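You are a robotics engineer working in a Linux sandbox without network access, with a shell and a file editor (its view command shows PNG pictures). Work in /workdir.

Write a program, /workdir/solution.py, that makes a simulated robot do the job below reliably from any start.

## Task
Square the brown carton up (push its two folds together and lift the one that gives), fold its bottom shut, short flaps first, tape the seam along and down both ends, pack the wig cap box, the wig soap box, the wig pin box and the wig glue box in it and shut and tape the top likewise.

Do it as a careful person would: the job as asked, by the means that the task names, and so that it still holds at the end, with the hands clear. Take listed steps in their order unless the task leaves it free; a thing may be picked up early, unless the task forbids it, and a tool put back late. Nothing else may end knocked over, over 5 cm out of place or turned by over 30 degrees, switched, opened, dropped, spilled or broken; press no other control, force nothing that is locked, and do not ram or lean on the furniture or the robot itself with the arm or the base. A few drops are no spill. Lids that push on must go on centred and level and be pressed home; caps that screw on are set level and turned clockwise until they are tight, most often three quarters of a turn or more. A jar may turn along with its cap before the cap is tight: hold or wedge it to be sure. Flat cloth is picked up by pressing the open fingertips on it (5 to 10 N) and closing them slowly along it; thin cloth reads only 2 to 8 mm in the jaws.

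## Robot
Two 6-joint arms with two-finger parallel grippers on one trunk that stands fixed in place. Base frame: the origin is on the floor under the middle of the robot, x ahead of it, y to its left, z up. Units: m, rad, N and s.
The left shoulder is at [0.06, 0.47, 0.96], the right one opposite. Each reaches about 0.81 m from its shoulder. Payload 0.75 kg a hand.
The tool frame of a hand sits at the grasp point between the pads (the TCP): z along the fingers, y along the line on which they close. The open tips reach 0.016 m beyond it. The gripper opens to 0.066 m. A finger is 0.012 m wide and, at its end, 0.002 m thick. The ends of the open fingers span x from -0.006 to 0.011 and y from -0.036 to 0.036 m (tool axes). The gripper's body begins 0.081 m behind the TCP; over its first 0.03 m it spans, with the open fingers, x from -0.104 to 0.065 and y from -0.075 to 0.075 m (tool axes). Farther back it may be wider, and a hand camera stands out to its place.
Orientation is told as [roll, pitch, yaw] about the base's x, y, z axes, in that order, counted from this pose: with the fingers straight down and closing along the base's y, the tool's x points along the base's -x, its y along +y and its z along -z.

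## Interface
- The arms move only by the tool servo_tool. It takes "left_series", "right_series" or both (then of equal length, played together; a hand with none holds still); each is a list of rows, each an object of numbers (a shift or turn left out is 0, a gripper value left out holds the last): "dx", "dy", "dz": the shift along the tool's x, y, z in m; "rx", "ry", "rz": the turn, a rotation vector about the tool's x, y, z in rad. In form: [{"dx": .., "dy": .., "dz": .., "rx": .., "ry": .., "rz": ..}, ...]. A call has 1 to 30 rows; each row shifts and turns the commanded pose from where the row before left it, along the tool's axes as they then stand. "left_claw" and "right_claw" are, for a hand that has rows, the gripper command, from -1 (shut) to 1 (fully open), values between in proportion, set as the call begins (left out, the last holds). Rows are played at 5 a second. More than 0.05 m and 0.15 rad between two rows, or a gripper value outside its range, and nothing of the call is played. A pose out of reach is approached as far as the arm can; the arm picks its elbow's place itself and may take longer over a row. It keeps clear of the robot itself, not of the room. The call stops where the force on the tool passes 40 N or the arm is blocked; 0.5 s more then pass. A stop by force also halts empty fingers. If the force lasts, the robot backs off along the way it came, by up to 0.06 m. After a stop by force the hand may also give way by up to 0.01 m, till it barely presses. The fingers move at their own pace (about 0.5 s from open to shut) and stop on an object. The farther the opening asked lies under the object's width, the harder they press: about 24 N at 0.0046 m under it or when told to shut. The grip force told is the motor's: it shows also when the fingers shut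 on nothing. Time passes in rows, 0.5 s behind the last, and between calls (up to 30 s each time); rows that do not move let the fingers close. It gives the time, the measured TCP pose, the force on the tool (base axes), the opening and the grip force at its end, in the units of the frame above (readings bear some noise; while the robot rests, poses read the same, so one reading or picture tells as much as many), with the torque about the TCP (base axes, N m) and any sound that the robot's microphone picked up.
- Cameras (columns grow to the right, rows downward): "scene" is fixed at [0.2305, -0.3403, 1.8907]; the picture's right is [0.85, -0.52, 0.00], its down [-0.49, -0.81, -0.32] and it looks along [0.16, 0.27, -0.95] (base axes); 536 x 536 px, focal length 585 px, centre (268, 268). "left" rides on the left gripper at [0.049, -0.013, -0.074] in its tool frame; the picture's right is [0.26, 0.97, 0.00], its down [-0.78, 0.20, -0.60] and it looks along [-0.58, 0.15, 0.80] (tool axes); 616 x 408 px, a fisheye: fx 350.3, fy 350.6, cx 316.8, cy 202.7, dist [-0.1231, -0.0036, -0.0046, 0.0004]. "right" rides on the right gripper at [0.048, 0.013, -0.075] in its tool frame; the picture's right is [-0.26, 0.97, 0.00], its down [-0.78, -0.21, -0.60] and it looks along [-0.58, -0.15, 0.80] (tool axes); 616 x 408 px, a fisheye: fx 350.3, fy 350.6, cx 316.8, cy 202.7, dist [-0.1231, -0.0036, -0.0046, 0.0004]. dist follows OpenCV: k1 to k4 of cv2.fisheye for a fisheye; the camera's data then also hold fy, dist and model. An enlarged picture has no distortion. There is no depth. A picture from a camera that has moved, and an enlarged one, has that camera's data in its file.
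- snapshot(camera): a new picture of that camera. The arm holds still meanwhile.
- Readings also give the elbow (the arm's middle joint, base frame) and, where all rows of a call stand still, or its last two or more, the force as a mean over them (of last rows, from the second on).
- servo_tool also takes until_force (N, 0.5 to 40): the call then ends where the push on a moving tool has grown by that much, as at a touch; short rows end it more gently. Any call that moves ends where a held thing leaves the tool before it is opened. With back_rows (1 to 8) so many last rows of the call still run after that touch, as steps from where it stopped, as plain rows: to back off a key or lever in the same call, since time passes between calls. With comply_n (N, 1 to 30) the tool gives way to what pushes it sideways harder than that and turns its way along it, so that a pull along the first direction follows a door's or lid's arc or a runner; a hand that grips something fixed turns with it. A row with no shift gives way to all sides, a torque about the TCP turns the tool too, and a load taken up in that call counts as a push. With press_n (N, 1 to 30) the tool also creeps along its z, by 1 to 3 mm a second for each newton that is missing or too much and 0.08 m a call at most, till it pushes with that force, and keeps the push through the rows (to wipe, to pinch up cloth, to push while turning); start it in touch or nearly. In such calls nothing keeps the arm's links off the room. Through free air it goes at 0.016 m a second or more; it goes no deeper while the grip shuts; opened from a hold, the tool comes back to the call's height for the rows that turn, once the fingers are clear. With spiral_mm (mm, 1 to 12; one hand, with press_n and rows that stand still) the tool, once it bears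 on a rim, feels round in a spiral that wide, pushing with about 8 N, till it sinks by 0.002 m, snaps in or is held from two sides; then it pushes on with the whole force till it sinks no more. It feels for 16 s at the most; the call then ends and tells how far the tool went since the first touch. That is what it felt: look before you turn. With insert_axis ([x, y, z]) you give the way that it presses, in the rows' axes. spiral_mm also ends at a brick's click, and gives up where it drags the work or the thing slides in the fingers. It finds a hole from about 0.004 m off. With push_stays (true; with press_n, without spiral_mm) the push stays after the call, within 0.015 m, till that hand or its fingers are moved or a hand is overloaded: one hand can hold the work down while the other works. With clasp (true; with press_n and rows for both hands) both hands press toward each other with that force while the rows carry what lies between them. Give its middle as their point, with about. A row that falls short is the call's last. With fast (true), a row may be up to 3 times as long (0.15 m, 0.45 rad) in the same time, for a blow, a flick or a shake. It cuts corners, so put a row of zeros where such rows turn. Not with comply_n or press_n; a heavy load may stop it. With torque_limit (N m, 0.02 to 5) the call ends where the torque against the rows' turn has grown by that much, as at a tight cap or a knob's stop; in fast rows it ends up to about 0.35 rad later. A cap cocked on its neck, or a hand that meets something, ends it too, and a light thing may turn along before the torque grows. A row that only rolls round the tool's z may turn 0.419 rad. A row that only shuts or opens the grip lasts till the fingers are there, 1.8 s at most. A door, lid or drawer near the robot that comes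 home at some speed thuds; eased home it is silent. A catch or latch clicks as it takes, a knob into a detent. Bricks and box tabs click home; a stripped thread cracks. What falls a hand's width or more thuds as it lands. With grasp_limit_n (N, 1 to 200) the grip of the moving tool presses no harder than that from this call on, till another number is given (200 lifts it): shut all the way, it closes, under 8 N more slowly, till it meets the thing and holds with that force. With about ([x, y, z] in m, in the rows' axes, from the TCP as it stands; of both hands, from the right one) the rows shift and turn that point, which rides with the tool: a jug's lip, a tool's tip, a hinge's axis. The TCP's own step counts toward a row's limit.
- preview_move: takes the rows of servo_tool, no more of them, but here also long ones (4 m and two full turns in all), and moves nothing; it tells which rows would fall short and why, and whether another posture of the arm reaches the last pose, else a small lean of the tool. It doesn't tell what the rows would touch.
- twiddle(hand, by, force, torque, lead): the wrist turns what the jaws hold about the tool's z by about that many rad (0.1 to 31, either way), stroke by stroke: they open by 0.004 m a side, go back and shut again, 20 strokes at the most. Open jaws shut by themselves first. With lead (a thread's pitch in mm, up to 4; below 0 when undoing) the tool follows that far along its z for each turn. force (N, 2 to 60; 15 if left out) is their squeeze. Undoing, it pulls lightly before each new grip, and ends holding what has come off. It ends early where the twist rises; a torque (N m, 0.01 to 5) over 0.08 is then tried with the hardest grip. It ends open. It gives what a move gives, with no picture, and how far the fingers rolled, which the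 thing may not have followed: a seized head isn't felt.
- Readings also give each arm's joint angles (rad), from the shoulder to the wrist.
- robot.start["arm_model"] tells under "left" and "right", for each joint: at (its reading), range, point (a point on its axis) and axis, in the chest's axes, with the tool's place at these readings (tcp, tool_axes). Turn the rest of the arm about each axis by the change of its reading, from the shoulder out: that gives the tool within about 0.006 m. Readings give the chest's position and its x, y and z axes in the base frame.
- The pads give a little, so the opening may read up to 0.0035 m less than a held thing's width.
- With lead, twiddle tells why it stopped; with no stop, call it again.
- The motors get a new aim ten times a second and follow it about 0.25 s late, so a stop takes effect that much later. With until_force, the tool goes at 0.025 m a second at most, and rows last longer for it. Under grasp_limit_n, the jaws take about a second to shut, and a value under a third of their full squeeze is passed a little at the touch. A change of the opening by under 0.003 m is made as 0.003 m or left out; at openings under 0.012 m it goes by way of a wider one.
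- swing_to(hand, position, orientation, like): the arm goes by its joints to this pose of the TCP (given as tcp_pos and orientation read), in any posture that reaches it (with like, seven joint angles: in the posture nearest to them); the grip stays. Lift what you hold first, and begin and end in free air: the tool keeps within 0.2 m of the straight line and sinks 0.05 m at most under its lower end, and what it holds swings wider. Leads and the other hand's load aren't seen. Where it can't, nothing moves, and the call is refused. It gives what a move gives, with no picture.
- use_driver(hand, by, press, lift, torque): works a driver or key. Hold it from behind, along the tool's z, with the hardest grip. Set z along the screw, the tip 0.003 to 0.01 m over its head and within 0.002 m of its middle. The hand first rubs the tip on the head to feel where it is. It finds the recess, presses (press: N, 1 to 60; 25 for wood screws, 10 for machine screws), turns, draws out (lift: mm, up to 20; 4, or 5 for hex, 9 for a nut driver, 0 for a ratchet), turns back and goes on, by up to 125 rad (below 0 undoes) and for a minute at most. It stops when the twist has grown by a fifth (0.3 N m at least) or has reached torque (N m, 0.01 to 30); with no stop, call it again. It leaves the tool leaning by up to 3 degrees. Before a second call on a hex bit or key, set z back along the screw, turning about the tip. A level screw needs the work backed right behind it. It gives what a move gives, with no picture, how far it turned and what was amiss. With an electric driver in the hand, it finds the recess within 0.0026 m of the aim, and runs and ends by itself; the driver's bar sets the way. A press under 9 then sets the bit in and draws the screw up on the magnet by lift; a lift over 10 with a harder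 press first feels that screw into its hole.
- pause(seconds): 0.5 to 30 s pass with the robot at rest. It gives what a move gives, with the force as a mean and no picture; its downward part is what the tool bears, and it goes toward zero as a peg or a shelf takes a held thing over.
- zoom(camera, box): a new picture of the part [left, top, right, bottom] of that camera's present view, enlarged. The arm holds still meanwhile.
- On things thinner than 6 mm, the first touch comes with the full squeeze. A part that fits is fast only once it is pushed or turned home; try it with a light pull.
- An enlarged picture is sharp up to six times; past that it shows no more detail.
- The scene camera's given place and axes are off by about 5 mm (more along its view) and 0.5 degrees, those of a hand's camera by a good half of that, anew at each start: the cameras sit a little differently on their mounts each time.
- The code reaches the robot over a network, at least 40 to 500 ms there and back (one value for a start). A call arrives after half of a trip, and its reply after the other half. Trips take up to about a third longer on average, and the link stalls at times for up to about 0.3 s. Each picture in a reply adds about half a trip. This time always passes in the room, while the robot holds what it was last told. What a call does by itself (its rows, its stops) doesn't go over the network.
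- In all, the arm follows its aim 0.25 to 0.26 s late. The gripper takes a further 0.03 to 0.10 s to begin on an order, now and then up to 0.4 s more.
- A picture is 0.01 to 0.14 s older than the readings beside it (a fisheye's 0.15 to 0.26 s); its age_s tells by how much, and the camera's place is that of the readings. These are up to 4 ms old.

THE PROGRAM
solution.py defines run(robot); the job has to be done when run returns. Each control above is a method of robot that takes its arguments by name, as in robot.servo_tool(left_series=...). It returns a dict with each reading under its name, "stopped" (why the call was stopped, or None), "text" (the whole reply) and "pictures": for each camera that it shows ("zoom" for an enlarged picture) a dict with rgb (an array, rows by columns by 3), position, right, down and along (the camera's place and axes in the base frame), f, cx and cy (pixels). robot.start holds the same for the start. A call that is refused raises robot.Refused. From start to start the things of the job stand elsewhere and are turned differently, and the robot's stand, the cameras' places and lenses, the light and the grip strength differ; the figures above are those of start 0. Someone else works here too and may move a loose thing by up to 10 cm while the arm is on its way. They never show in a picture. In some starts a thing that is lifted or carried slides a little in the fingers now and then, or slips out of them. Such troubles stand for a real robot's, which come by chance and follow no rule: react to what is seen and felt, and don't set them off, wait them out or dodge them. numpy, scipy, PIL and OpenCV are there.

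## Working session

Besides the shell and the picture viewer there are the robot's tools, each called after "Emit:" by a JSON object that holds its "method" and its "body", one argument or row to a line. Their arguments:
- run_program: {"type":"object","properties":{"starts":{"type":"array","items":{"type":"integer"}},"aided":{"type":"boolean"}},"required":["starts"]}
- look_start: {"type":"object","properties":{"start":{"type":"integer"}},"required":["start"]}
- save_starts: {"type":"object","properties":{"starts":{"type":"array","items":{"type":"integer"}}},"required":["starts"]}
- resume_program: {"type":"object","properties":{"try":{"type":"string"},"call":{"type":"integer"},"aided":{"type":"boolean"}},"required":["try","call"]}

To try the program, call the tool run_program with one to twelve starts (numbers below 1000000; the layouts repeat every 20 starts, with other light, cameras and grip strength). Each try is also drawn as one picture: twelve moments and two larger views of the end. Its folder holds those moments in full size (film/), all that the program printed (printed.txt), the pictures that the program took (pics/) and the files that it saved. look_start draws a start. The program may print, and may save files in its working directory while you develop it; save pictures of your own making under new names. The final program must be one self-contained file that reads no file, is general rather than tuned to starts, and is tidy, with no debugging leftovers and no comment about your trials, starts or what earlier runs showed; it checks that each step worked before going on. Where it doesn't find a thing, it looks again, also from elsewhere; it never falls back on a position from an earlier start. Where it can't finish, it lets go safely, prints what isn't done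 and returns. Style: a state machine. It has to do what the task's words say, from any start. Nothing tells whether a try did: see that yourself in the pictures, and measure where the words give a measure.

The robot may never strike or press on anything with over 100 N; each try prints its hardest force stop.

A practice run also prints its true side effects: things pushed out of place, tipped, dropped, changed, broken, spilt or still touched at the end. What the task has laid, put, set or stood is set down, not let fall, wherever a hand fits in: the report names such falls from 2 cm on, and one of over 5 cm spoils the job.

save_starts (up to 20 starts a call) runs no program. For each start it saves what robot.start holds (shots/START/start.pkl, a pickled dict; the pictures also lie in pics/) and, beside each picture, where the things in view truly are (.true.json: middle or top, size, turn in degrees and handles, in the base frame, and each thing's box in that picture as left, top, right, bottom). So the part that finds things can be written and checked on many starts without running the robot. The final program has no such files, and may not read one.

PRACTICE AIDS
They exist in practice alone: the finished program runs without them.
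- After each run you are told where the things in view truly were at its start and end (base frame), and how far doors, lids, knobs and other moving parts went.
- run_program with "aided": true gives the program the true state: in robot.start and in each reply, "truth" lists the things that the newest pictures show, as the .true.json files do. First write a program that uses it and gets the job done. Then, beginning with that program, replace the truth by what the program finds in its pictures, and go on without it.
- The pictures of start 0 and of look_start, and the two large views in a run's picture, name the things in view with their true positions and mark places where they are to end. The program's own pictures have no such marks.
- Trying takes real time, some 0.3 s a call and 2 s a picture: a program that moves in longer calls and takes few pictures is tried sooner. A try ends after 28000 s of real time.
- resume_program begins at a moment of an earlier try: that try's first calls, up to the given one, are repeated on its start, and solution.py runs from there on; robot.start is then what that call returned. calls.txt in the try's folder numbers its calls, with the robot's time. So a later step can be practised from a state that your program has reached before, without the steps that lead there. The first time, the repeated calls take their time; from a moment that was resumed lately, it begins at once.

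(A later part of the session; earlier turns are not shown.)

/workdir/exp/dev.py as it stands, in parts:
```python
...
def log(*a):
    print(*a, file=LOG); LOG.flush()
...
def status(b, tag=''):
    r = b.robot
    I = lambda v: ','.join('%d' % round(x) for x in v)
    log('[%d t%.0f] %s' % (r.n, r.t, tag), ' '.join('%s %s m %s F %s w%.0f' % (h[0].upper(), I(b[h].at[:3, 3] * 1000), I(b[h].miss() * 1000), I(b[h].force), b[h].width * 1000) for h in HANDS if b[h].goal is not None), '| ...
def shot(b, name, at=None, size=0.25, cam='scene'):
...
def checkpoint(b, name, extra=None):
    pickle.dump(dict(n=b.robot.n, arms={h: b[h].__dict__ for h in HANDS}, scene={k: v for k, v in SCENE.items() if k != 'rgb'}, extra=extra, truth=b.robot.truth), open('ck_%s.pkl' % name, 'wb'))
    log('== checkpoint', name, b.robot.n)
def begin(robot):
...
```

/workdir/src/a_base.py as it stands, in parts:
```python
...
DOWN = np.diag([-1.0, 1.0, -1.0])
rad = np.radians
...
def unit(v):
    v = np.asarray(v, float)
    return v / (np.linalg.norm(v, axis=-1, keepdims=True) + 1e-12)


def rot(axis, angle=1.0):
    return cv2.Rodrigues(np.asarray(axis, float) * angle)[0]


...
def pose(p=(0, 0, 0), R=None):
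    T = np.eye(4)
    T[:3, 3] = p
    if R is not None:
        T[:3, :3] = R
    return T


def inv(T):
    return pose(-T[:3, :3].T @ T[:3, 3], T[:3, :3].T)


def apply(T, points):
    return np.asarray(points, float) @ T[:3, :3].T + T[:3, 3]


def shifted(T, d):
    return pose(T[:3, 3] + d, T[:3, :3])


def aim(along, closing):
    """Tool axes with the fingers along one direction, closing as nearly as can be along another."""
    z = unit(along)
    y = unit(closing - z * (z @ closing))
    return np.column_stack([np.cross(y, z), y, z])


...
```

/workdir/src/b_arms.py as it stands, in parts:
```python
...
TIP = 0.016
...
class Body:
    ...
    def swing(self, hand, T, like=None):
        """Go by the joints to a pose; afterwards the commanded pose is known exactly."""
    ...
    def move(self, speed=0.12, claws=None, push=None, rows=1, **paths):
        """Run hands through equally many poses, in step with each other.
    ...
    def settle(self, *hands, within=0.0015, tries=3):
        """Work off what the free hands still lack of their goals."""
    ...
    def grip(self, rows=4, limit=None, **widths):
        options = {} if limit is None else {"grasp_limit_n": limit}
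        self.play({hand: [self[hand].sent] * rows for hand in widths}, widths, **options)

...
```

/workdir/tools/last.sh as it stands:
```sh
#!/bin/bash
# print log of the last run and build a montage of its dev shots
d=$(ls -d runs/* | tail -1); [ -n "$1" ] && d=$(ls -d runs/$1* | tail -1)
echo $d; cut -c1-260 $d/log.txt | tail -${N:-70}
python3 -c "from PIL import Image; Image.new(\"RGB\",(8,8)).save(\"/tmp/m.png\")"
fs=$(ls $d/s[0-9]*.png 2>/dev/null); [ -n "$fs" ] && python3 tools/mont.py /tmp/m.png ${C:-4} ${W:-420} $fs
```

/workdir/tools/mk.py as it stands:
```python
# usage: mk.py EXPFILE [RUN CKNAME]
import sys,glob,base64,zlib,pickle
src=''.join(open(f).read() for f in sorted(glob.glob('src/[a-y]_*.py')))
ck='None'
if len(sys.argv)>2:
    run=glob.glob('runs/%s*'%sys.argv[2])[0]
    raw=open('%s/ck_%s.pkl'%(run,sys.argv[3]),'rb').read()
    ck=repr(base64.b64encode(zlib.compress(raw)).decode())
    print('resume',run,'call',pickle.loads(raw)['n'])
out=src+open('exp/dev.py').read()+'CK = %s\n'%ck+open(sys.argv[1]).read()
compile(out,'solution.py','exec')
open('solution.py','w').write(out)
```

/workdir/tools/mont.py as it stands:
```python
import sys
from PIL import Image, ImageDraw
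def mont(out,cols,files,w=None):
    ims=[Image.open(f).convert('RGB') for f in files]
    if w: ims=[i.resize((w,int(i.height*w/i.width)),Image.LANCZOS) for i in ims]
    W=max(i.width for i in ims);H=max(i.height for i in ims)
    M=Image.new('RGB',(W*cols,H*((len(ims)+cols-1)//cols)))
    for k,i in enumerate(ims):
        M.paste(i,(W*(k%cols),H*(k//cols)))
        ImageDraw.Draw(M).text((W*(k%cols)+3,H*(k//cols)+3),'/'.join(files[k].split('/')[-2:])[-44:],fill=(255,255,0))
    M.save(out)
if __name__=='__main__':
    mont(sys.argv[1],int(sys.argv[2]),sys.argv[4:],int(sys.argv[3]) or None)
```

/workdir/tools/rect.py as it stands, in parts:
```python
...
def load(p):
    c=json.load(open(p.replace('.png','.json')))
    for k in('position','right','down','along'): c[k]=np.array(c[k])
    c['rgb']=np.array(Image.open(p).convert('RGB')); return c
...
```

View /workdir/runs/012_start2/film.png

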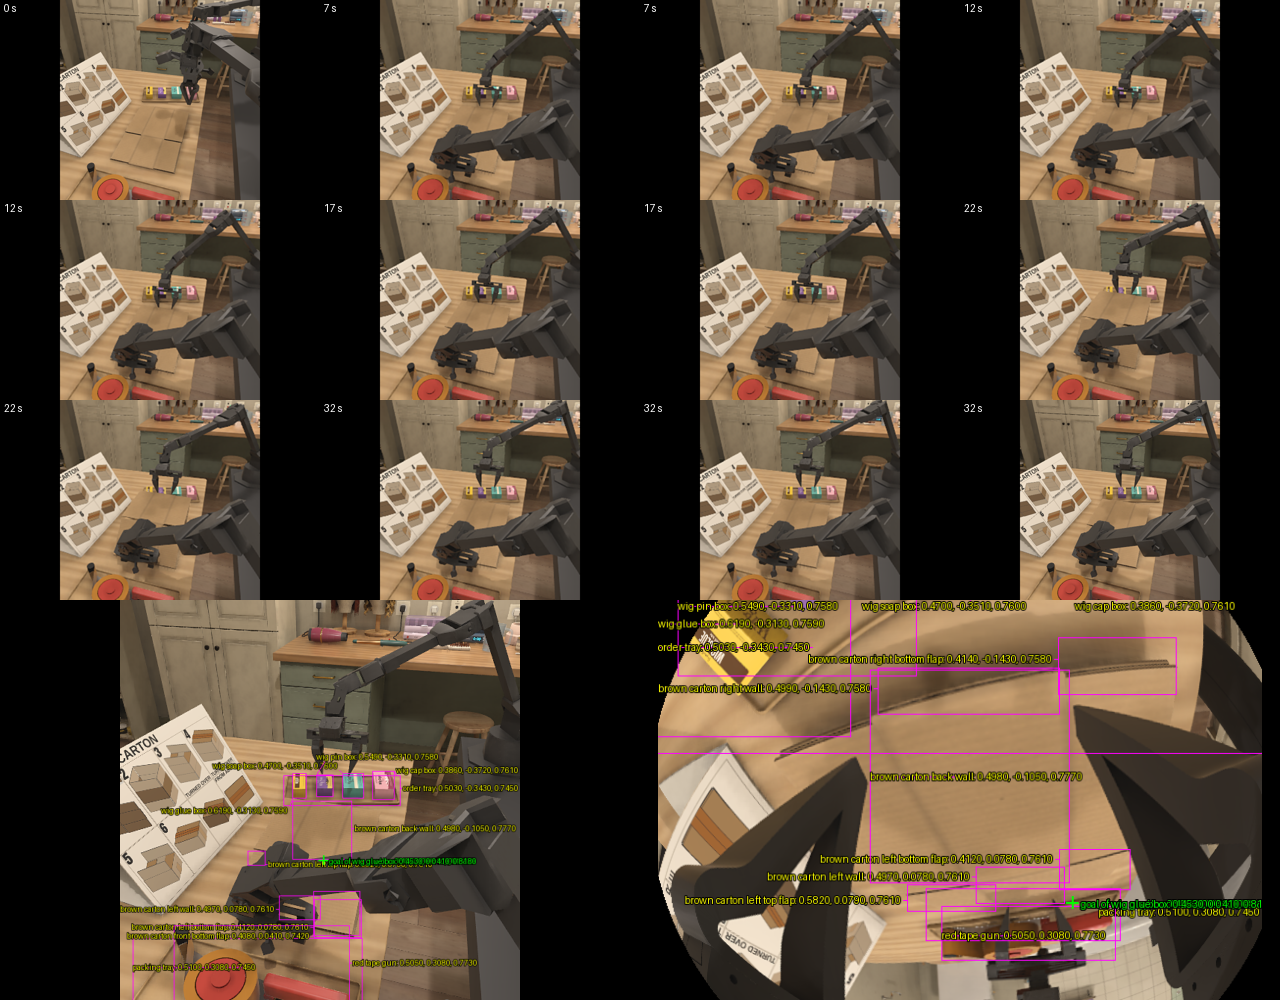

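```bash
cd /workdir; python3 -c "
import json
for t in json.load(open('shots/0/pics/000_scene.true.json'))['things']: print({k:v for k,v in t.items() if k!='box'})
"
```

```text
{'name': 'wig cap box', 'centre': [0.391, -0.276, 0.761], 'size': [0.1, 0.052, 0.034], 'yaw': -79.0, 'tilt': 0, 'foot_top_z': [0.744, 0.778]}
{'name': 'brown carton inside', 'top': [0.455, 0.165, 0.818], 'size': [0.208, 0.138], 'yaw': -90.0}
{'name': 'wig soap box', 'centre': [0.475, -0.256, 0.76], 'size': [0.085, 0.055, 0.032], 'yaw': -78.0, 'tilt': 0, 'foot_top_z': [0.744, 0.776]}
{'name': 'wig pin box', 'centre': [0.555, -0.238, 0.758], 'size': [0.075, 0.045, 0.028], 'yaw': -76.0, 'tilt': 0, 'foot_top_z': [0.744, 0.772]}
{'name': 'wig glue box', 'centre': [0.625, -0.222, 0.759], 'size': [0.09, 0.036, 0.03], 'yaw': -75.0, 'tilt': 0, 'foot_top_z': [0.744, 0.774]}
{'name': 'brown carton front bottom flap', 'centre': [0.411, 0.165, 0.742], 'handles': [[0.381, 0.201, 0.742]], 'moves': 'turns', 'axis': [0.0, 1.0, 0.0], 'pivot': [0.449, 0.165, 0.742], 'now': 0.0, 'shut_open': [90.0, 0.0]}
{'name': 'brown carton left bottom flap', 'centre': [0.415, 0.2, 0.748], 'handles': [[0.385, 0.176, 0.749]], 'moves': 'turns', 'axis': [0.0, -1.0, 0.03], 'pivot': [0.453, 0.2, 0.748], 'now': 0.0, 'shut_open': [90.0, 0.0]}
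{'name': 'brown carton back bottom flap', 'centre': [0.411, 0.015, 0.751], 'handles': [[0.381, -0.021, 0.751]], 'moves': 'turns', 'axis': [0.0, -1.0, 0.0], 'pivot': [0.449, 0.015, 0.751], 'now': 0.0, 'shut_open': [90.0, 0.0]}
{'name': 'brown carton left wall', 'centre': [0.5, 0.2, 0.748], 'moves': 'turns', 'axis': [-1.0, 0.0, 0.0], 'pivot': [0.5, 0.125, 0.749], 'now': 2.0, 'shut_open': [90.0, 0.0]}
{'name': 'brown carton back wall', 'centre': [0.5, 0.015, 0.751], 'moves': 'turns', 'axis': [-1.0, 0.0, 0.0], 'pivot': [0.5, -0.095, 0.749], 'now': 178.0, 'shut_open': [90.0, 0.0]}
{'name': 'brown carton right wall', 'centre': [0.5, -0.02, 0.744], 'moves': 'turns', 'axis': [-1.0, 0.0, 0.0], 'pivot': [0.5, 0.055, 0.743], 'now': 2.0, 'shut_open': [90.0, 0.0]}
{'name': 'brown carton left top flap', 'centre': [0.585, 0.2, 0.748], 'handles': [[0.615, 0.2, 0.748]], 'moves': 'turns', 'axis': [0.0, 1.0, -0.03], 'pivot': [0.547, 0.2, 0.748], 'now': 0.0, 'shut_open': [90.0, 0.0]}
{'name': 'brown carton front top flap', 'centre': [0.589, 0.165, 0.742], 'handles': [[0.619, 0.165, 0.742]], 'moves': 'turns', 'axis': [0.0, -1.0, 0.0], 'pivot': [0.551, 0.165, 0.742], 'now': 0.0, 'shut_open': [90.0, 0.0]}
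{'name': 'brown carton back top flap', 'centre': [0.589, 0.015, 0.751], 'handles': [[0.619, 0.015, 0.751]], 'moves': 'turns', 'axis': [0.0, 1.0, 0.0], 'pivot': [0.551, 0.015, 0.751], 'now': 0.0, 'shut_open': [90.0, 0.0]}
{'name': 'red tape gun', 'centre': [0.501, 0.411, 0.773], 'size': [0.307, 0.125, 0.058], 'yaw': 3.0, 'tilt': 0, 'foot_top_z': [0.744, 0.802], 'handles': [[0.409, 0.388, 0.773]]}
{'name': 'packing tray', 'centre': [0.505, 0.411, 0.745], 'size': [0.15, 0.34, 0.01], 'yaw': -87.0, 'tilt': 0, 'foot_top_z': [0.74, 0.75]}
```

```bash
cd /workdir; ls runs/00[2-4]*; python3 - <<'E'
import pickle
L=pickle.load(open('runs/003_start0/L.pkl','rb'))
print(type(L),len(L)); x=L[0]; print(type(x), x.keys() if hasattr(x,'keys') else len(x))
E
```

```text
runs/002_start0:
calls.txt
card.png
film.png
gun.png
head.png
printed.txt
solution.py

runs/002_start10:
calls.txt
card.png
film.png
gun.png
head.png
printed.txt
solution.py

runs/002_start11:
calls.txt
card.png
film.png
gun.png
head.png
printed.txt
solution.py

runs/002_start4:
calls.txt
card.png
film.png
gun.png
head.png
printed.txt
solution.py

runs/003_start0:
L.pkl
calls.txt
film.png
printed.txt
solution.py

runs/004_start0:
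calls.txt
film
film.png
log.txt
pics
printed.txt
s003_flat.png
s008_l.png
s009_r.png
s010_above.png
solution.py
<class 'list'> 60
<class 'dict'> dict_keys(['q', 'r', 't', 'pics'])
```

```bash
cd /workdir; python3 tools/mont.py /tmp/m.png 3 500 runs/002_start0/gun.png runs/002_start0/head.png runs/002_start4/gun.png runs/002_start4/head.png runs/002_start11/gun.png runs/002_start0/card.png
```

```text
(no output)
```

View /tmp/m.png

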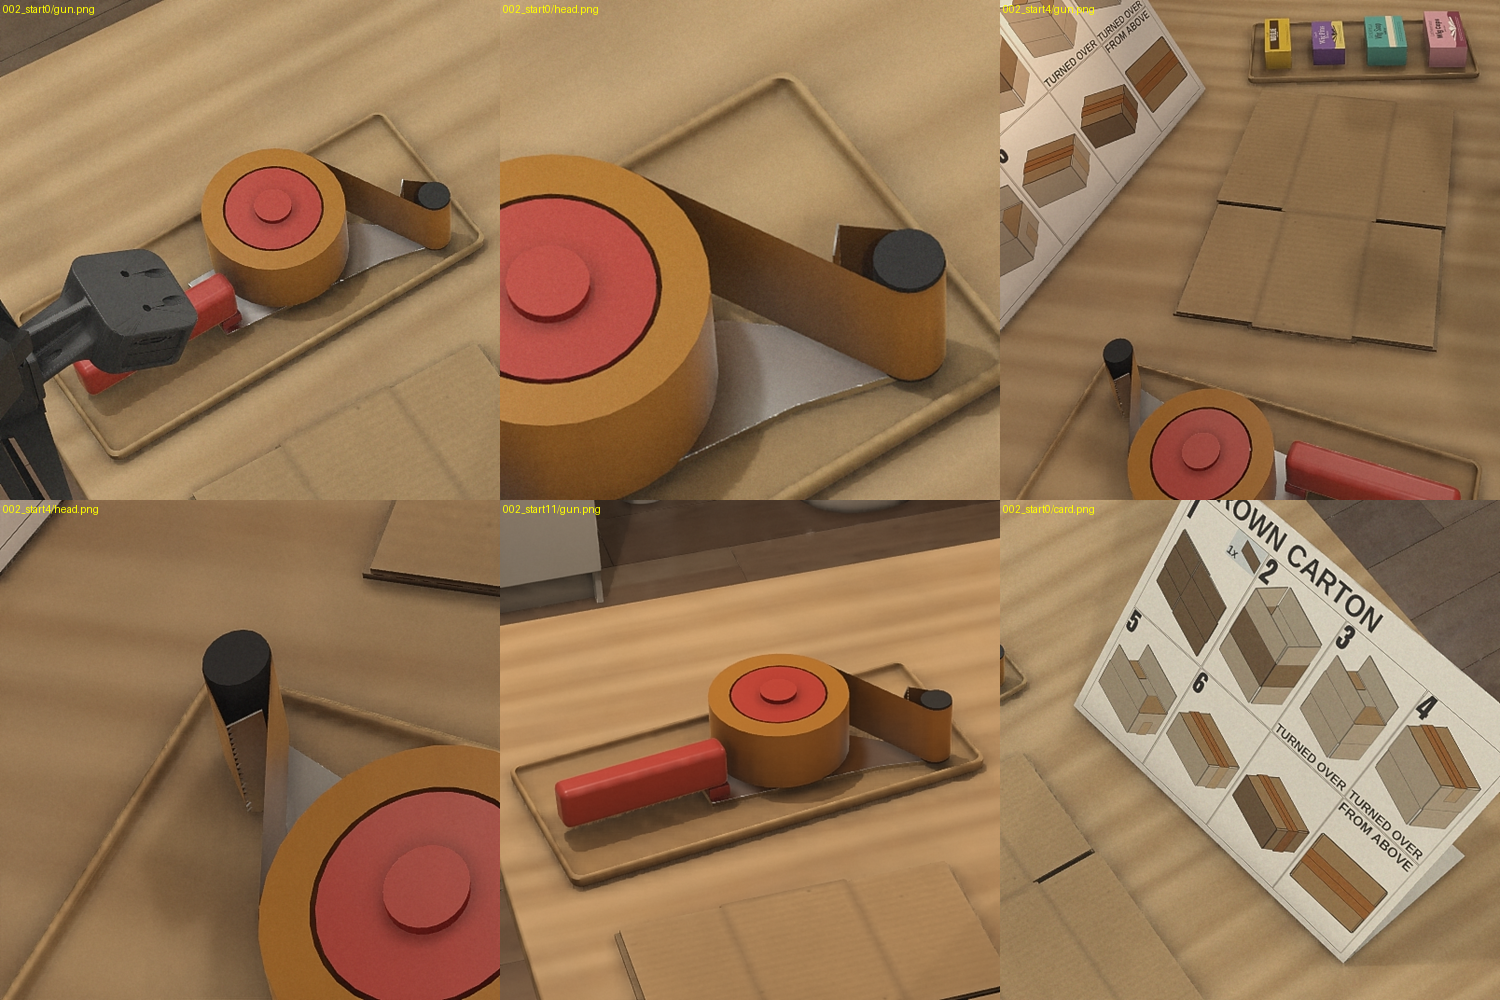

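```bash
cd /workdir; cat > exp/g1.py <<'E'
def gun_truth(robot):
    t = robot.truth['red tape gun']
    return pose(t['centre'], rot(Z, rad(t['yaw'])))
def gstat(b, tag, hand='left'):
    t = b.robot.truth['red tape gun']; T = inv(b[hand].at)
    c, h = apply(T, t['centre']), apply(T, t['handles'][0]); d = unit(c - h)
    status(b, tag); log('     gun', 'red tape gun' in b.robot.fresh, 'centre in tool', (c * 1000).round(), 'handle', (h * 1000).round(), 'dir', d.round(3), 'yaw/tilt', t['yaw'], t['tilt'], 'grip', b.reply[hand + '_grip_force'])
def run(robot):
    b, _ = begin(robot); robot = b.robot
    like = np.array([0, 0, 1.5, 0, 1.5, 0])
    G = gun_truth(robot)
    H = pose([-0.05, -0.0175, 0.0], DOWN)
    b.swing('left', shifted(G @ H, 0.15 * Z), like)
    b.swing('right', pose([0.35, -0.35, 1.0], DOWN), like)
    b.move(left=shifted(G @ H, 0.05 * Z)); b.settle('left'); gstat(b, 'above')
    shot(b, 'above', cam='left')
    b.move(0.05, left=G @ H); b.settle('left'); gstat(b, 'at')
    b.grip(left=0.0); gstat(b, 'gripped'); shot(b, 'gripped', cam='left')
    checkpoint(b, 'gripped', (G, H))
    for dz in (0.01, 0.02, 0.04, 0.08, 0.16):
        b.move(0.05, left=shifted(G @ H, dz * Z)); gstat(b, 'lift %g' % dz)
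    shot(b, 'lifted', cam='left')
    r = robot.pause(seconds=3); gstat(b, 'paused'); log(r['text'])
    shot(b, 'lifted', G[:3, 3] + 0.1 * Z, 0.25)
E
python3 tools/mk.py exp/g1.py
```

```text
(no output)
```

Emit:
{"method": "run_program", "body": {
  "starts": [0],
  "aided": true
}}

```text
start 0: the program ran to its end; ended at 24 s after 18 calls; force stops 0; side effects: pc gun is still touched; picture: runs/013_start0/film.png
truly, at the start (base frame, m): wig cap box middle [0.391, -0.276, 0.761], turned -79.0 degrees; brown carton inside top [0.455, 0.165, 0.818], turned -90.0 degrees; wig soap box middle [0.475, -0.256, 0.76], turned -78.0 degrees; wig pin box middle [0.555, -0.238, 0.758], turned -76.0 degrees; wig glue box middle [0.625, -0.222, 0.759], turned -75.0 degrees; brown carton front bottom flap middle [0.411, 0.165, 0.742], turned to 0.0 degrees (shut 90.0, open 0.0); brown carton left bottom flap middle [0.415, 0.2, 0.748], turned to 0.0 degrees (shut 90.0, open 0.0); brown carton back bottom flap middle [0.411, 0.015, 0.751], turned to 0.0 degrees (shut 90.0, open 0.0); brown carton left wall middle [0.5, 0.2, 0.748], turned to 2.0 degrees (shut 90.0, open 0.0); brown carton back wall middle [0.5, 0.015, 0.751], turned to 178.0 degrees (shut 90.0, open 0.0); brown carton right wall middle [0.5, -0.02, 0.744], turned to 2.0 degrees (shut 90.0, open 0.0); brown carton left top flap middle [0.585, 0.2, 0.748], turned to 0.0 degrees (shut 90.0, open 0.0); brown carton front top flap middle [0.589, 0.165, 0.742], turned to 0.0 degrees (shut 90.0, open 0.0); brown carton back top flap middle [0.589, 0.015, 0.751], turned to 0.0 degrees (shut 90.0, open 0.0); red tape gun middle [0.501, 0.411, 0.773], turned 3.0 degrees; packing tray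 middle [0.505, 0.411, 0.745], turned -87.0 degrees
truly, at the end (base frame, m): brown carton middle [0.5, 0.165, 0.742], turned -90.0 degrees; wig cap box middle [0.391, -0.276, 0.761], turned -79.0 degrees; brown carton inside top [0.455, 0.165, 0.818], turned -90.0 degrees; wig soap box middle [0.475, -0.256, 0.76], turned -78.0 degrees; wig pin box middle [0.555, -0.238, 0.758], turned -76.0 degrees; wig glue box middle [0.625, -0.222, 0.759], turned -75.0 degrees; red tape gun middle [0.494, 0.411, 0.889], turned 3.0 degrees; packing tray middle [0.505, 0.411, 0.745], turned -87.0 degrees; brown carton left bottom flap middle [0.415, 0.2, 0.748], turned to 0.0 degrees (shut 90.0, open 0.0); brown carton left wall middle [0.5, 0.2, 0.748], turned to 2.0 degrees (shut 90.0, open 0.0); brown carton left top flap middle [0.585, 0.2, 0.748], turned to 0.0 degrees (shut 90.0, open 0.0); brown carton front bottom flap middle [0.411, 0.165, 0.742], turned to 0.0 degrees (shut 90.0, open 0.0); order tray middle [0.508, -0.249, 0.745], turned -77.0 degrees; brown carton front top flap middle [0.589, 0.165, 0.742], turned to 0.0 degrees (shut 90.0, open 0.0); brown carton right bottom flap middle [0.415, -0.02, 0.744], turned to -0.0 degrees (shut 90.0, open 0.0); brown carton back bottom flap middle [0.411, 0.015, 0.751], turned to 0.0 degrees (shut 90.0, open 0.0)
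truly, parts that move: brown carton front bottom flap turns from 90 (shut) to 0 (open) degrees: 0 at the start, 0 to 0 on the way, 0 at the end; brown carton left bottom flap turns from 90 (shut) to 0 (open) degrees: 0 at the start, 0 to 0 on the way, 0 at the end; brown carton back bottom flap turns from 90 (shut) to 0 (open) degrees: 0 at the start, 0 to 0 on the way, 0 at the end; brown carton left wall turns from 90 (shut) to 0 (open) degrees: 2 at the start, 2 to 2 on the way, 2 at the end; brown carton back wall turns from 90 (shut) to 0 (open) degrees: 178 at the start, 178 to 178 on the way, 178 at the end; brown carton right wall turns from 90 (shut) to 0 (open) degrees: 2 at the start, 2 to 2 on the way, 2 at the end; brown carton left top flap turns from 90 (shut) to 0 (open) degrees: 0 at the start, 0 to 0 on the way, 0 at the end; brown carton front top flap turns from 90 (shut) to 0 (open) degrees: 0 at the start, 0 to 0 on the way, 0 at the end
```

```bash
cd /workdir; C=2 W=616 tools/last.sh
```

```text
runs/013_start0
[6 t8] above L 451,391,822 m -1,0,-1 F -13,3,3 w66 R 350,-350,991 m -1,1,0 F 10,3,0 w66 | lw=2 
     gun True centre in tool [-51.  17.  49.] handle [42. -1. 49.] dir [-0.983  0.185 -0.003] yaw/tilt 3.0 0 grip 0.1
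[8 t10] at L 452,391,773 m 0,0,0 F 4,-1,6 w66 R 350,-350,991 m -1,1,0 F 9,3,0 w66 | lw=2 [0.5, 0.165, 0.742] y-90.0 t0
     gun True centre in tool [-50.  17.   1.] handle [43. -0.  0.] dir [-0.983  0.185  0.005] yaw/tilt 3.0 0 grip 0.0
[9 t12] gripped L 452,392,772 m 0,1,-2 F -2,0,7 w22 R 350,-350,991 m -1,1,0 F 9,3,0 w66 | lw=2 [0.5, 0.165, 0.742] y-90.0 t0
     gun True centre in tool [-50.  19.  -1.] handle [43.  1. -2.] dir [-0.982  0.191  0.003] yaw/tilt 3.0 0 grip 24.2
== checkpoint gripped 10
[11 t14] lift 0.01 L 449,392,779 m -3,1,-4 F 1,-2,-14 w22 R 350,-350,991 m -1,1,0 F 7,2,0 w66 | lw=2 [0.5, 0.165, 0.742] y-90.0 t0
     gun True centre in tool [-50.  22.   1.] handle [43. -1. -3.] dir [-0.971  0.238  0.039] yaw/tilt 6.0 3 grip 23.9
[12 t15] lift 0.02 L 450,392,788 m -2,1,-5 F -2,-1,-14 w22 R 350,-350,991 m -1,1,0 F 8,2,0 w66 | lw=2 [0.5, 0.165, 0.742] y-90.0 t0
     gun True centre in tool [-51.  22.   4.] handle [42. -1. -5.] dir [-0.967  0.239  0.086] yaw/tilt 6.0 6 grip 24.0
[13 t16] lift 0.04 L 450,392,808 m -2,1,-5 F 0,0,-14 w22 R 350,-350,991 m -1,1,0 F 7,2,-1 w66 | lw=2 [0.5, 0.165, 0.742] y-90.0 t0
     gun True centre in tool [-51.  22.   9.] handle [40. -1. -8.] dir [-0.954  0.24   0.181] yaw/tilt 6.0 11 grip 23.9
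[14 t18] lift 0.08 L 451,391,848 m -1,0,-5 F -1,2,-14 w22 R 350,-350,991 m -1,1,0 F 7,3,0 w66 | lw=2 [0.5, 0.165, 0.742] y-90.0 t0
     gun True centre in tool [-50.  20.  22.] handle [ 35.  -0. -16.] dir [-0.894  0.212  0.394] yaw/tilt 5.0 23 grip 23.8
[15 t20] lift 0.16 L 451,391,926 m -1,0,-7 F 1,0,-14 w22 R 350,-350,991 m -1,1,0 F 6,3,-1 w66 | lw=2 [0.5, 0.165, 0.742] y-90.0 t0
     gun True centre in tool [-44.  17.  39.] handle [ 24.   0. -24.] dir [-0.724  0.179  0.666] yaw/tilt 3.0 43 grip 23.7
[17 t24] paused L 451,391,926 m -1,0,-7 F 1,0,-14 w22 R 350,-350,991 m -1,1,0 F 6,3,-1 w66 | lw=2 [0.5, 0.165, 0.742] y-90.0 t0
     gun True centre in tool [-45.  17.  37.] handle [ 24.   0. -26.] dir [-0.73   0.177  0.661] yaw/tilt 3.0 43 grip 23.7
time: 24.0
left_tcp_pos: [0.452, 0.3909, 0.9284]
left_orientation: [0.002, 0.016, 0.058]
left_contact_force: [3.5, -0.8, -11.7]
left_mean force: [2.47, -0.93, -13.07]
left_wrist_torque: [-0.09, -0.09, -0.02]
left_grip_width: 0.0217
left_grip_force: 23.7
left_joint angles: [0.197, 0.223, 0.0, 1.728, 0.002, 1.206, 0.255]
left_elbow: [0.182, 0.4459, 1.239]
right_tcp_pos: [0.3497, -0.3501, 0.9913]
right_orientation: [-0.008, 0.024, 0.0]
right_contact_force: [5.1, 2.3, -0.6]
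right_mean force: [5.74, 2.02, -0.69]
right_wrist_torque: [-0.04, 0.06, 0.03]
right_grip_width: 0.066
right_grip_force: 0.1
right_joint angles: [0.391, -0.105, 0.0, 1.923, 0.002, 1.351, 0.391]
right_elbow: [0.086, -0.4589, 1.265]
chest position: [0.0002, 0.0001, 0.9599]
chest axes: [[1.0, 0.0, -0.0001], [0.0, 1.0, -0.0001], [0.0001, 0.0001, 1.0]]
```

View /tmp/m.png

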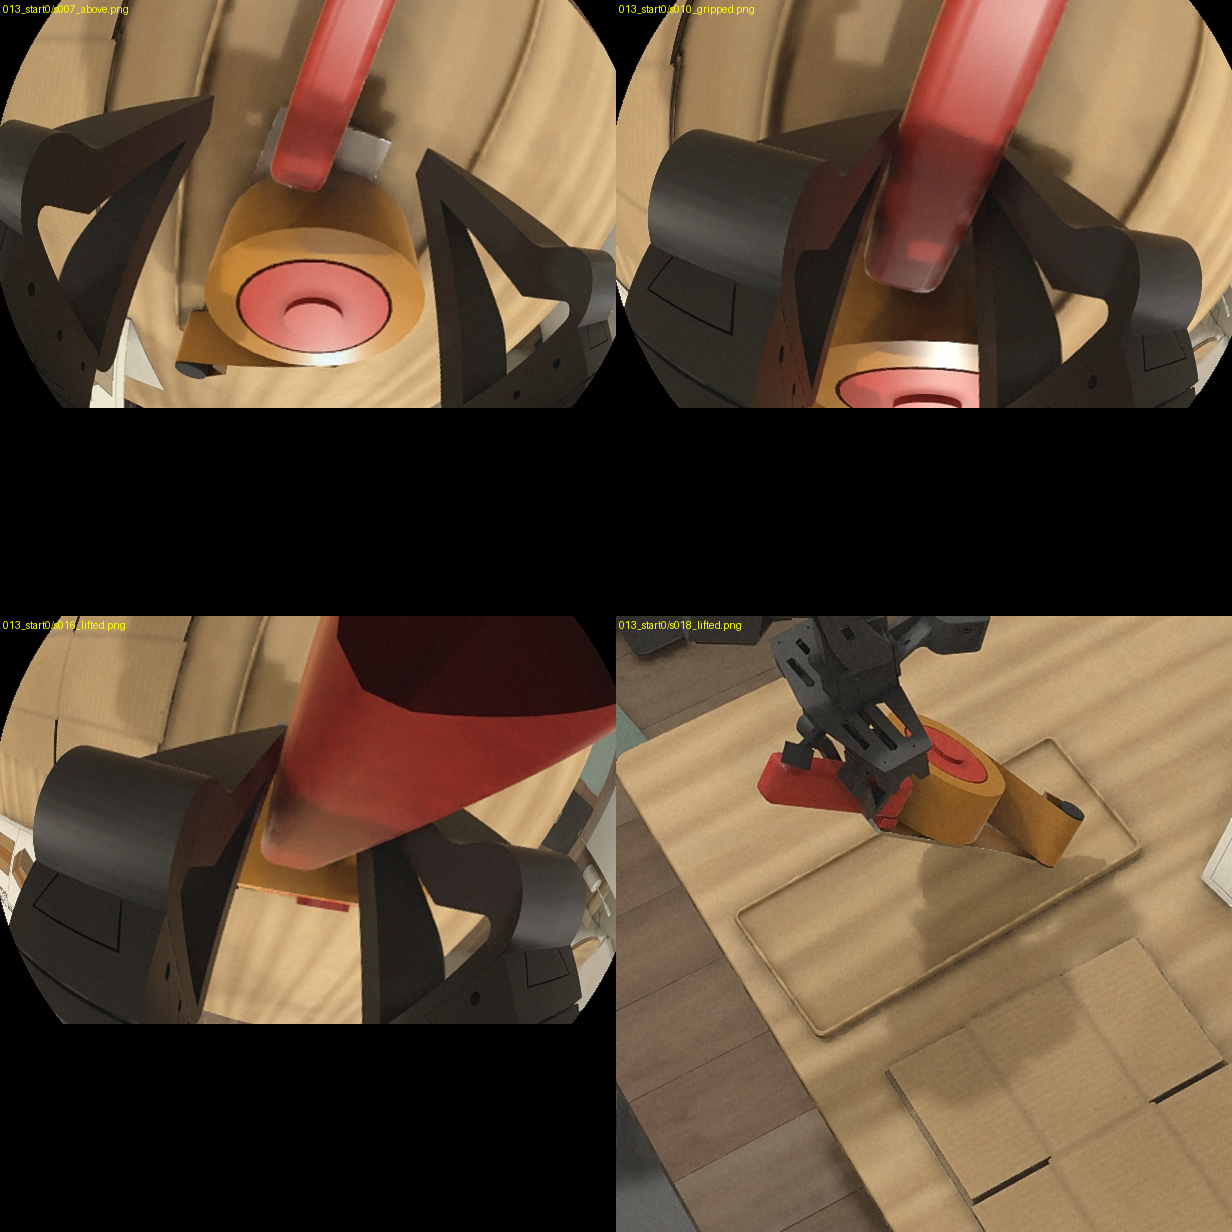

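```bash
cd /workdir
cat >> exp/dev.py <<'E'
def gun_truth(robot, hint=None):
    t = robot.truth['red tape gun']; c = np.array(t['centre']); d = np.array(t['handles'][0]) - c
    if hint is None: return pose(c, rot(Z, rad(t['yaw'])))
    def f(v):
        R = rot(v) @ hint
        return np.r_[(R @ [-0.0935, -0.0175, 0] - d) / 0.001, (np.degrees(np.arccos(np.clip(R[2, 2], -1, 1))) - t['tilt']) / 0.5, (R[:, 1] - hint[:, 1]) * 3]
    return pose(c, rot(least_squares(f, np.zeros(3)).x) @ hint)
def gstat(b, tag, hand='left', quiet=False):
    t = b.robot.truth['red tape gun']; A = b[hand].at; d = unit(np.array(t['centre']) - t['handles'][0]); y = A[:3, 1]
    x = unit(d - y * (d @ y)); G = gun_truth(b.robot, np.column_stack([x, y, np.cross(x, y)])); T = inv(A) @ G
    gx, gy = T[:3, 0], T[:3, 1]
    if not quiet: status(b, tag)
    log('     gun%s tcp-in-gun %s pivot %.0f play %.1f twist %.1f roller %s foot %.3f grip %.0f' % ('' if 'red tape gun' in b.robot.fresh else ' OLD', (inv(T)[:3, 3] * 1000).round(), np.degrees(np.arctan2(gx[2], -gx[0])), np.degrees(np.arcsin(gx[1])), np.degrees(np.arcsin(T[1, 2])), (apply(G, [0.1415, -0.0505, 0.003]) * 1000).round(), t['foot_top_z'][0], b.reply[hand + '_grip_force']))
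    return G
E
cat > exp/g2.py <<'E'
def run(robot):
    b, _ = begin(robot); robot = b.robot
    like = np.array([0, 0, 1.5, 0, 1.5, 0])
    G = gun_truth(robot)
    H = pose([-0.09, -0.0175, 0.0], DOWN)
    b.swing('left', shifted(G @ H, 0.15 * Z), like)
    b.swing('right', pose([0.35, -0.35, 1.0], DOWN), like)
    b.move(left=shifted(G @ H, 0.04 * Z)); b.move(0.05, left=G @ H); b.settle('left')
    b.grip(left=0.0); gstat(b, 'gripped')
    for dz in (0.08, 0.16, 0.20, 0.23, 0.26, 0.32):
        b.move(0.08, left=shifted(G @ H, dz * Z + 0.25 * dz * X)); gstat(b, 'lift %g' % dz)
    shot(b, 'lifted', cam='left'); shot(b, 'lifted', G[:3, 3] + 0.15 * Z, 0.25)
    top = b['left'].goal
    for lim in (12, 8, 6):
        b.grip(rows=8, limit=lim, left=0.0); gstat(b, 'limit %d' % lim)
    b.grip(rows=4, limit=200, left=0.0); gstat(b, 'firm')
    shot(b, 'hang', cam='left'); shot(b, 'hang', G[:3, 3] + 0.15 * Z, 0.25)
    checkpoint(b, 'hang', (G, H))
    top = pose([0.42, 0.25, 1.08], DOWN)
    b.move(left=top); gstat(b, 'over')
    for a in (-20, -45, -70, 0, 20, 45, 0):
        b.move(left=pose(top[:3, 3], rot(X, rad(a)) @ DOWN)); gstat(b, 'roll %d' % a)
E
python3 tools/mk.py exp/g2.py
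```

```text
(no output)
```

Emit:
{"method": "run_program", "body": {
  "starts": [0],
  "aided": true
}}

```text
start 0: the program ran to its end; ended at 42 s after 27 calls; force stops 0; side effects: pc gun is still touched; picture: runs/014_start0/film.png
truly, at the start (base frame, m): wig cap box middle [0.391, -0.276, 0.761], turned -79.0 degrees; brown carton inside top [0.455, 0.165, 0.818], turned -90.0 degrees; wig soap box middle [0.475, -0.256, 0.76], turned -78.0 degrees; wig pin box middle [0.555, -0.238, 0.758], turned -76.0 degrees; wig glue box middle [0.625, -0.222, 0.759], turned -75.0 degrees; brown carton front bottom flap middle [0.411, 0.165, 0.742], turned to 0.0 degrees (shut 90.0, open 0.0); brown carton left bottom flap middle [0.415, 0.2, 0.748], turned to 0.0 degrees (shut 90.0, open 0.0); brown carton back bottom flap middle [0.411, 0.015, 0.751], turned to 0.0 degrees (shut 90.0, open 0.0); brown carton left wall middle [0.5, 0.2, 0.748], turned to 2.0 degrees (shut 90.0, open 0.0); brown carton back wall middle [0.5, 0.015, 0.751], turned to 178.0 degrees (shut 90.0, open 0.0); brown carton right wall middle [0.5, -0.02, 0.744], turned to 2.0 degrees (shut 90.0, open 0.0); brown carton left top flap middle [0.585, 0.2, 0.748], turned to 0.0 degrees (shut 90.0, open 0.0); brown carton front top flap middle [0.589, 0.165, 0.742], turned to 0.0 degrees (shut 90.0, open 0.0); brown carton back top flap middle [0.589, 0.015, 0.751], turned to 0.0 degrees (shut 90.0, open 0.0); red tape gun middle [0.501, 0.411, 0.773], turned 3.0 degrees; packing tray middle [0.505, 0.411, 0.745], turned -87.0 degrees
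truly, at the end (base frame, m): brown carton middle [0.5, 0.165, 0.742], turned -90.0 degrees; wig cap box middle [0.391, -0.276, 0.761], turned -79.0 degrees; brown carton inside top [0.455, 0.165, 0.818], turned -90.0 degrees; wig soap box middle [0.475, -0.256, 0.76], turned -78.0 degrees; wig pin box middle [0.555, -0.238, 0.758], turned -76.0 degrees; wig glue box middle [0.625, -0.222, 0.759], turned -75.0 degrees; red tape gun middle [0.425, 0.262, 0.966], turned -102.0 degrees; order tray middle [0.508, -0.249, 0.745], turned -77.0 degrees; brown carton left bottom flap middle [0.415, 0.2, 0.748], turned to 0.0 degrees (shut 90.0, open 0.0); brown carton left wall middle [0.5, 0.2, 0.748], turned to 2.0 degrees (shut 90.0, open 0.0); brown carton front bottom flap middle [0.411, 0.165, 0.742], turned to 0.0 degrees (shut 90.0, open 0.0); brown carton left top flap middle [0.585, 0.2, 0.748], turned to 0.0 degrees (shut 90.0, open 0.0); packing tray middle [0.505, 0.41, 0.745], turned -87.0 degrees; brown carton front top flap middle [0.589, 0.165, 0.742], turned to 0.0 degrees (shut 90.0, open 0.0); brown carton back bottom flap middle [0.411, 0.015, 0.751], turned to 0.0 degrees (shut 90.0, open 0.0); brown carton back wall middle [0.5, 0.015, 0.751], turned to 178.0 degrees (shut 90.0, open 0.0)
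truly, parts that move: brown carton front bottom flap turns from 90 (shut) to 0 (open) degrees: 0 at the start, 0 to 0 on the way, 0 at the end; brown carton left bottom flap turns from 90 (shut) to 0 (open) degrees: 0 at the start, 0 to 0 on the way, 0 at the end; brown carton back bottom flap turns from 90 (shut) to 0 (open) degrees: 0 at the start, 0 to 0 on the way, 0 at the end; brown carton left wall turns from 90 (shut) to 0 (open) degrees: 2 at the start, 2 to 2 on the way, 2 at the end; brown carton back wall turns from 90 (shut) to 0 (open) degrees: 178 at the start, 178 to 178 on the way, 178 at the end; brown carton right wall turns from 90 (shut) to 0 (open) degrees: 2 at the start, 2 to 2 on the way, 2 at the end; brown carton left top flap turns from 90 (shut) to 0 (open) degrees: 0 at the start, 0 to 0 on the way, 0 at the end; brown carton front top flap turns from 90 (shut) to 0 (open) degrees: 0 at the start, 0 to 0 on the way, 0 at the end
```

```bash
cd /workdir; C=2 W=500 tools/last.sh | sed 's/ R 3.*//'
```

```text
runs/014_start0
[5 t9] gripped L 411,389,772 m -1,0,-1 F -2,0,6 w22
     gun tcp-in-gun [-91. -19.  -1.] pivot -0 play 0.2 twist -0.1 roller [645. 369. 776.] foot 0.744 grip 24
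[6 t11] lift 0.08 L 431,388,849 m -1,0,-4 F 0,-1,-14 w22
     gun tcp-in-gun [-94. -18.   1.] pivot 18 play 2.0 twist 4.2 roller [657. 378. 777.] foot 0.738 grip 24
[7 t12] lift 0.16 L 451,389,929 m -1,0,-4 F 1,-1,-13 w22
     gun tcp-in-gun [-98. -18.  -0.] pivot 41 play -0.2 twist 7.7 roller [637. 367. 775.] foot 0.734 grip 24
[8 t14] lift 0.2 L 461,387,968 m -1,-1,-5 F 0,-1,-12 w22
     gun tcp-in-gun [-101.  -18.   -1.] pivot 58 play -1.5 twist -2.3 roller [590. 356. 762.] foot 0.733 grip 24
[9 t15] lift 0.23 L 468,389,997 m -2,0,-6 F -14,2,-10 w22
     gun tcp-in-gun [-104.  -17.   -4.] pivot 75 play -2.2 twist 3.4 roller [539. 351. 763.] foot 0.738 grip 24
[10 t16] lift 0.26 L 476,387,1028 m -1,-2,-5 F -20,3,-12 w22
     gun tcp-in-gun [-104.  -18.   -4.] pivot 76 play -2.9 twist 1.9 roller [542. 347. 793.] foot 0.768 grip 24
[11 t17] lift 0.32 L 492,388,1087 m 0,-1,-6 F -21,3,-16 w22
     gun tcp-in-gun [-104.  -19.   -5.] pivot 76 play -2.9 twist 1.9 roller [558. 348. 852.] foot 0.827 grip 24
[14 t20] limit 12 L 493,388,1088 m 1,0,-5 F -13,2,-11 w22
     gun tcp-in-gun [-105.  -18.   -6.] pivot 89 play -2.7 twist -3.1 roller [502. 345. 843.] foot 0.825 grip 12
[15 t22] limit 8 L 493,389,1088 m 1,0,-5 F -11,2,-8 w22
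     gun tcp-in-gun [-106.  -18.   -6.] pivot 89 play -2.8 twist 1.4 roller [505. 345. 842.] foot 0.825 grip 8
[16 t25] limit 6 L 494,389,1088 m 1,0,-5 F -9,0,-6 w22
     gun tcp-in-gun [-106.  -17.   -6.] pivot 89 play -2.6 twist 5.4 roller [509. 346. 842.] foot 0.825 grip 7
[17 t26] firm L 494,389,1088 m 1,0,-5 F 3,-1,1 w22
     gun tcp-in-gun [-106.  -18.   -6.] pivot 89 play -2.6 twist 5.4 roller [509. 346. 842.] foot 0.824 grip 24
== checkpoint hang 19
[20 t29] over L 421,248,1076 m 1,-2,-5 F 10,-6,2 w22
     gun tcp-in-gun [-106.  -19.   -6.] pivot 90 play -2.4 twist 1.5 roller [426. 208. 829.] foot 0.813 grip 24
[21 t30] roll -20 L 421,250,1074 m 1,0,-7 F 19,-8,3 w22
     gun tcp-in-gun [-103.  -17.   -7.] pivot 90 play -2.9 twist 1.6 roller [431. 127. 860.] foot 0.806 grip 23
[22 t32] roll -45 L 421,251,1072 m 1,1,-8 F 20,-5,0 w22
     gun tcp-in-gun [-100.  -13.  -10.] pivot 88 play -3.4 twist 2.5 roller [443.  49. 935.] foot 0.843 grip 24
[23 t34] roll -70 L 420,251,1073 m 0,1,-7 F 1,-1,2 w22
     gun tcp-in-gun [-99.  -8. -14.] pivot 88 play -2.1 twist 1.3 roller [ 448.   11. 1034.] foot 0.924 grip 24
[24 t37] roll 0 L 421,250,1076 m 1,0,-4 F -17,11,-14 w22
     gun tcp-in-gun [-106.  -19.   -6.] pivot 91 play -1.1 twist 1.3 roller [427. 214. 829.] foot 0.815 grip 24
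[25 t38] roll 20 L 420,248,1076 m 0,-2,-4 F -17,15,-15 w22
     gun tcp-in-gun [-109.  -20.   -6.] pivot 91 play -2.0 twist 1.6 roller [424. 297. 829.] foot 0.813 grip 23
[26 t40] roll 45 L 421,249,1076 m 1,-1,-4 F -15,16,-11 w22
     gun tcp-in-gun [-112.  -19.   -7.] pivot 92 play -3.0 twist -0.8 roller [423. 389. 862.] foot 0.844 grip 24
[27 t42] roll 0 L 421,251,1074 m 1,1,-6 F 19,-12,4 w22
     gun tcp-in-gun [-106.  -20.   -6.] pivot 91 play -3.8 twist 1.8 roller [427. 200. 829.] foot 0.808 grip 24
```

View /tmp/m.png

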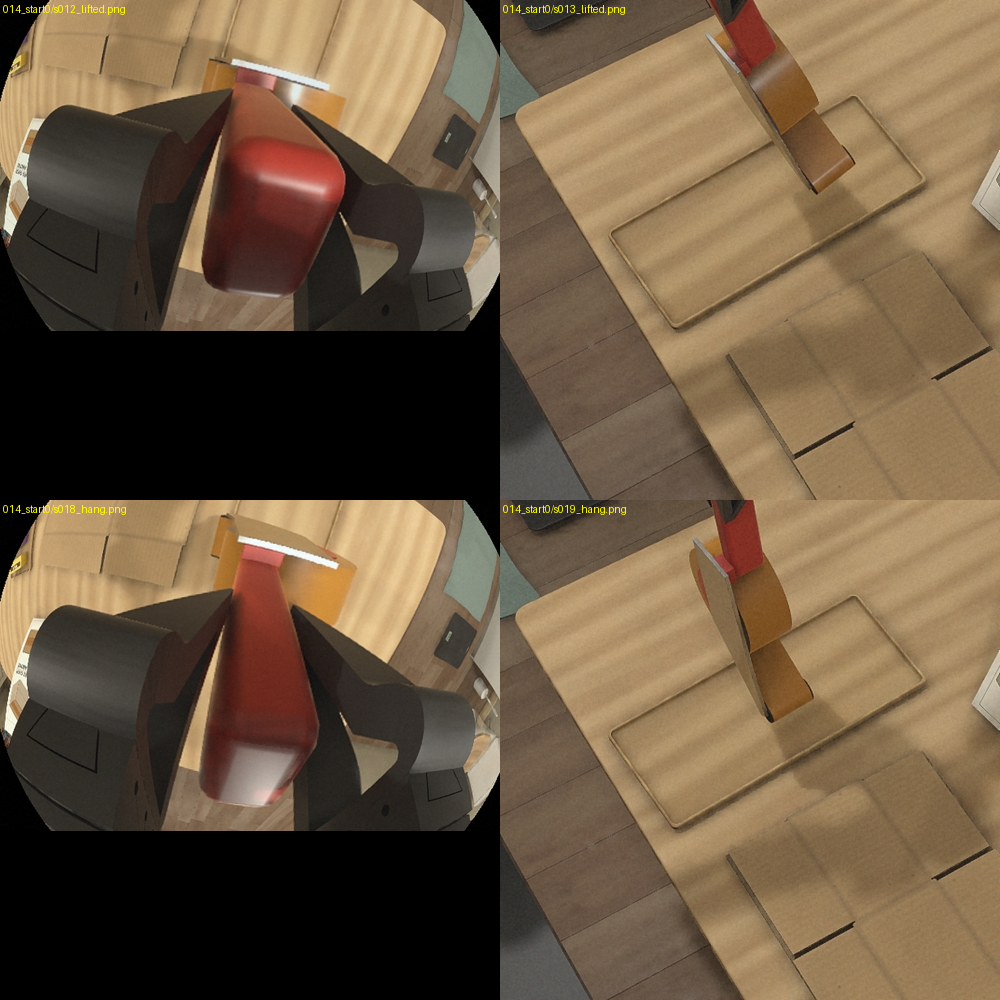

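```bash
cd /workdir
cat > exp/g3.py <<'E'
HOLD = pose([-0.106, -0.0175, -0.006], np.column_stack([-Z, Y, X]))
ROLLER = np.array([0.1415, -0.0505, 0.003])
def gun_at(p, beta, t, n=Z):
    c, s = np.cos(rad(beta)), np.sin(rad(beta)); x, y = -(c * t + s * n), c * n - s * t
    R = np.column_stack([x, y, np.cross(x, y)])
    return pose(p - R @ ROLLER, R) @ HOLD
def tip_pose(tip, R, offset=(0, 0, TIP)):
    return pose(np.asarray(tip) - R @ offset, R)
def run(robot):
    b, _ = begin(robot); robot = b.robot
    log(list(robot.start['pictures']), len(robot.truth))
    Rr = lambda y, z, e=45: tip_pose([0.5, y, z], aim([0, np.cos(rad(e)), -np.sin(rad(e))], -X))
    P = lambda y, z, beta: gun_at(np.array([0.5, y, z]), beta, -Y)
    def look(tag, y):
        shot(b, tag, cam='right'); shot(b, tag, [0.5, y, 0.77], 0.13); robot.snapshot(camera='scene'); gstat(b, tag)
    b.move(left=P(0.25, 0.82, 80), right=Rr(-0.02, 0.80)); robot.snapshot(camera='scene'); gstat(b, 'above')
    b.move(0.05, right=Rr(-0.02, 0.752)); b.move(rows=3, right=b['right'].goal, push=dict(right=-12 * Z))
    for z in (0.785, 0.775, 0.768, 0.762, 0.756):
        b.move(0.04, left=P(0.25, z, 80)); gstat(b, 'z %g' % z)
    checkpoint(b, 'down')
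    for y in (0.24, 0.22, 0.19, 0.16):
        b.move(0.03, left=P(y, 0.756, 75)); gstat(b, 'y %g' % y)
    look('rolled', 0.2)
    b.move(0.03, left=P(0.12, 0.79, 75)); look('lifted', 0.18)
    b.move(0.03, left=P(0.10, 0.765, 90)); look('again', 0.16)
    checkpoint(b, 'again')
    for beta in (110, 125, 135, 145, 155):
        b.move(0.08, left=[P(0.10, 0.767, x) for x in (beta - 10, beta - 5, beta)]); gstat(b, 'beta %d' % beta)
    look('tilted', 0.14)
    b.move(0.03, left=P(0.07, 0.775, 155)); look('pulled', 0.14)
E
python3 tools/mk.py exp/g3.py 014 hang
```

```text
resume runs/014_start0 call 19
```

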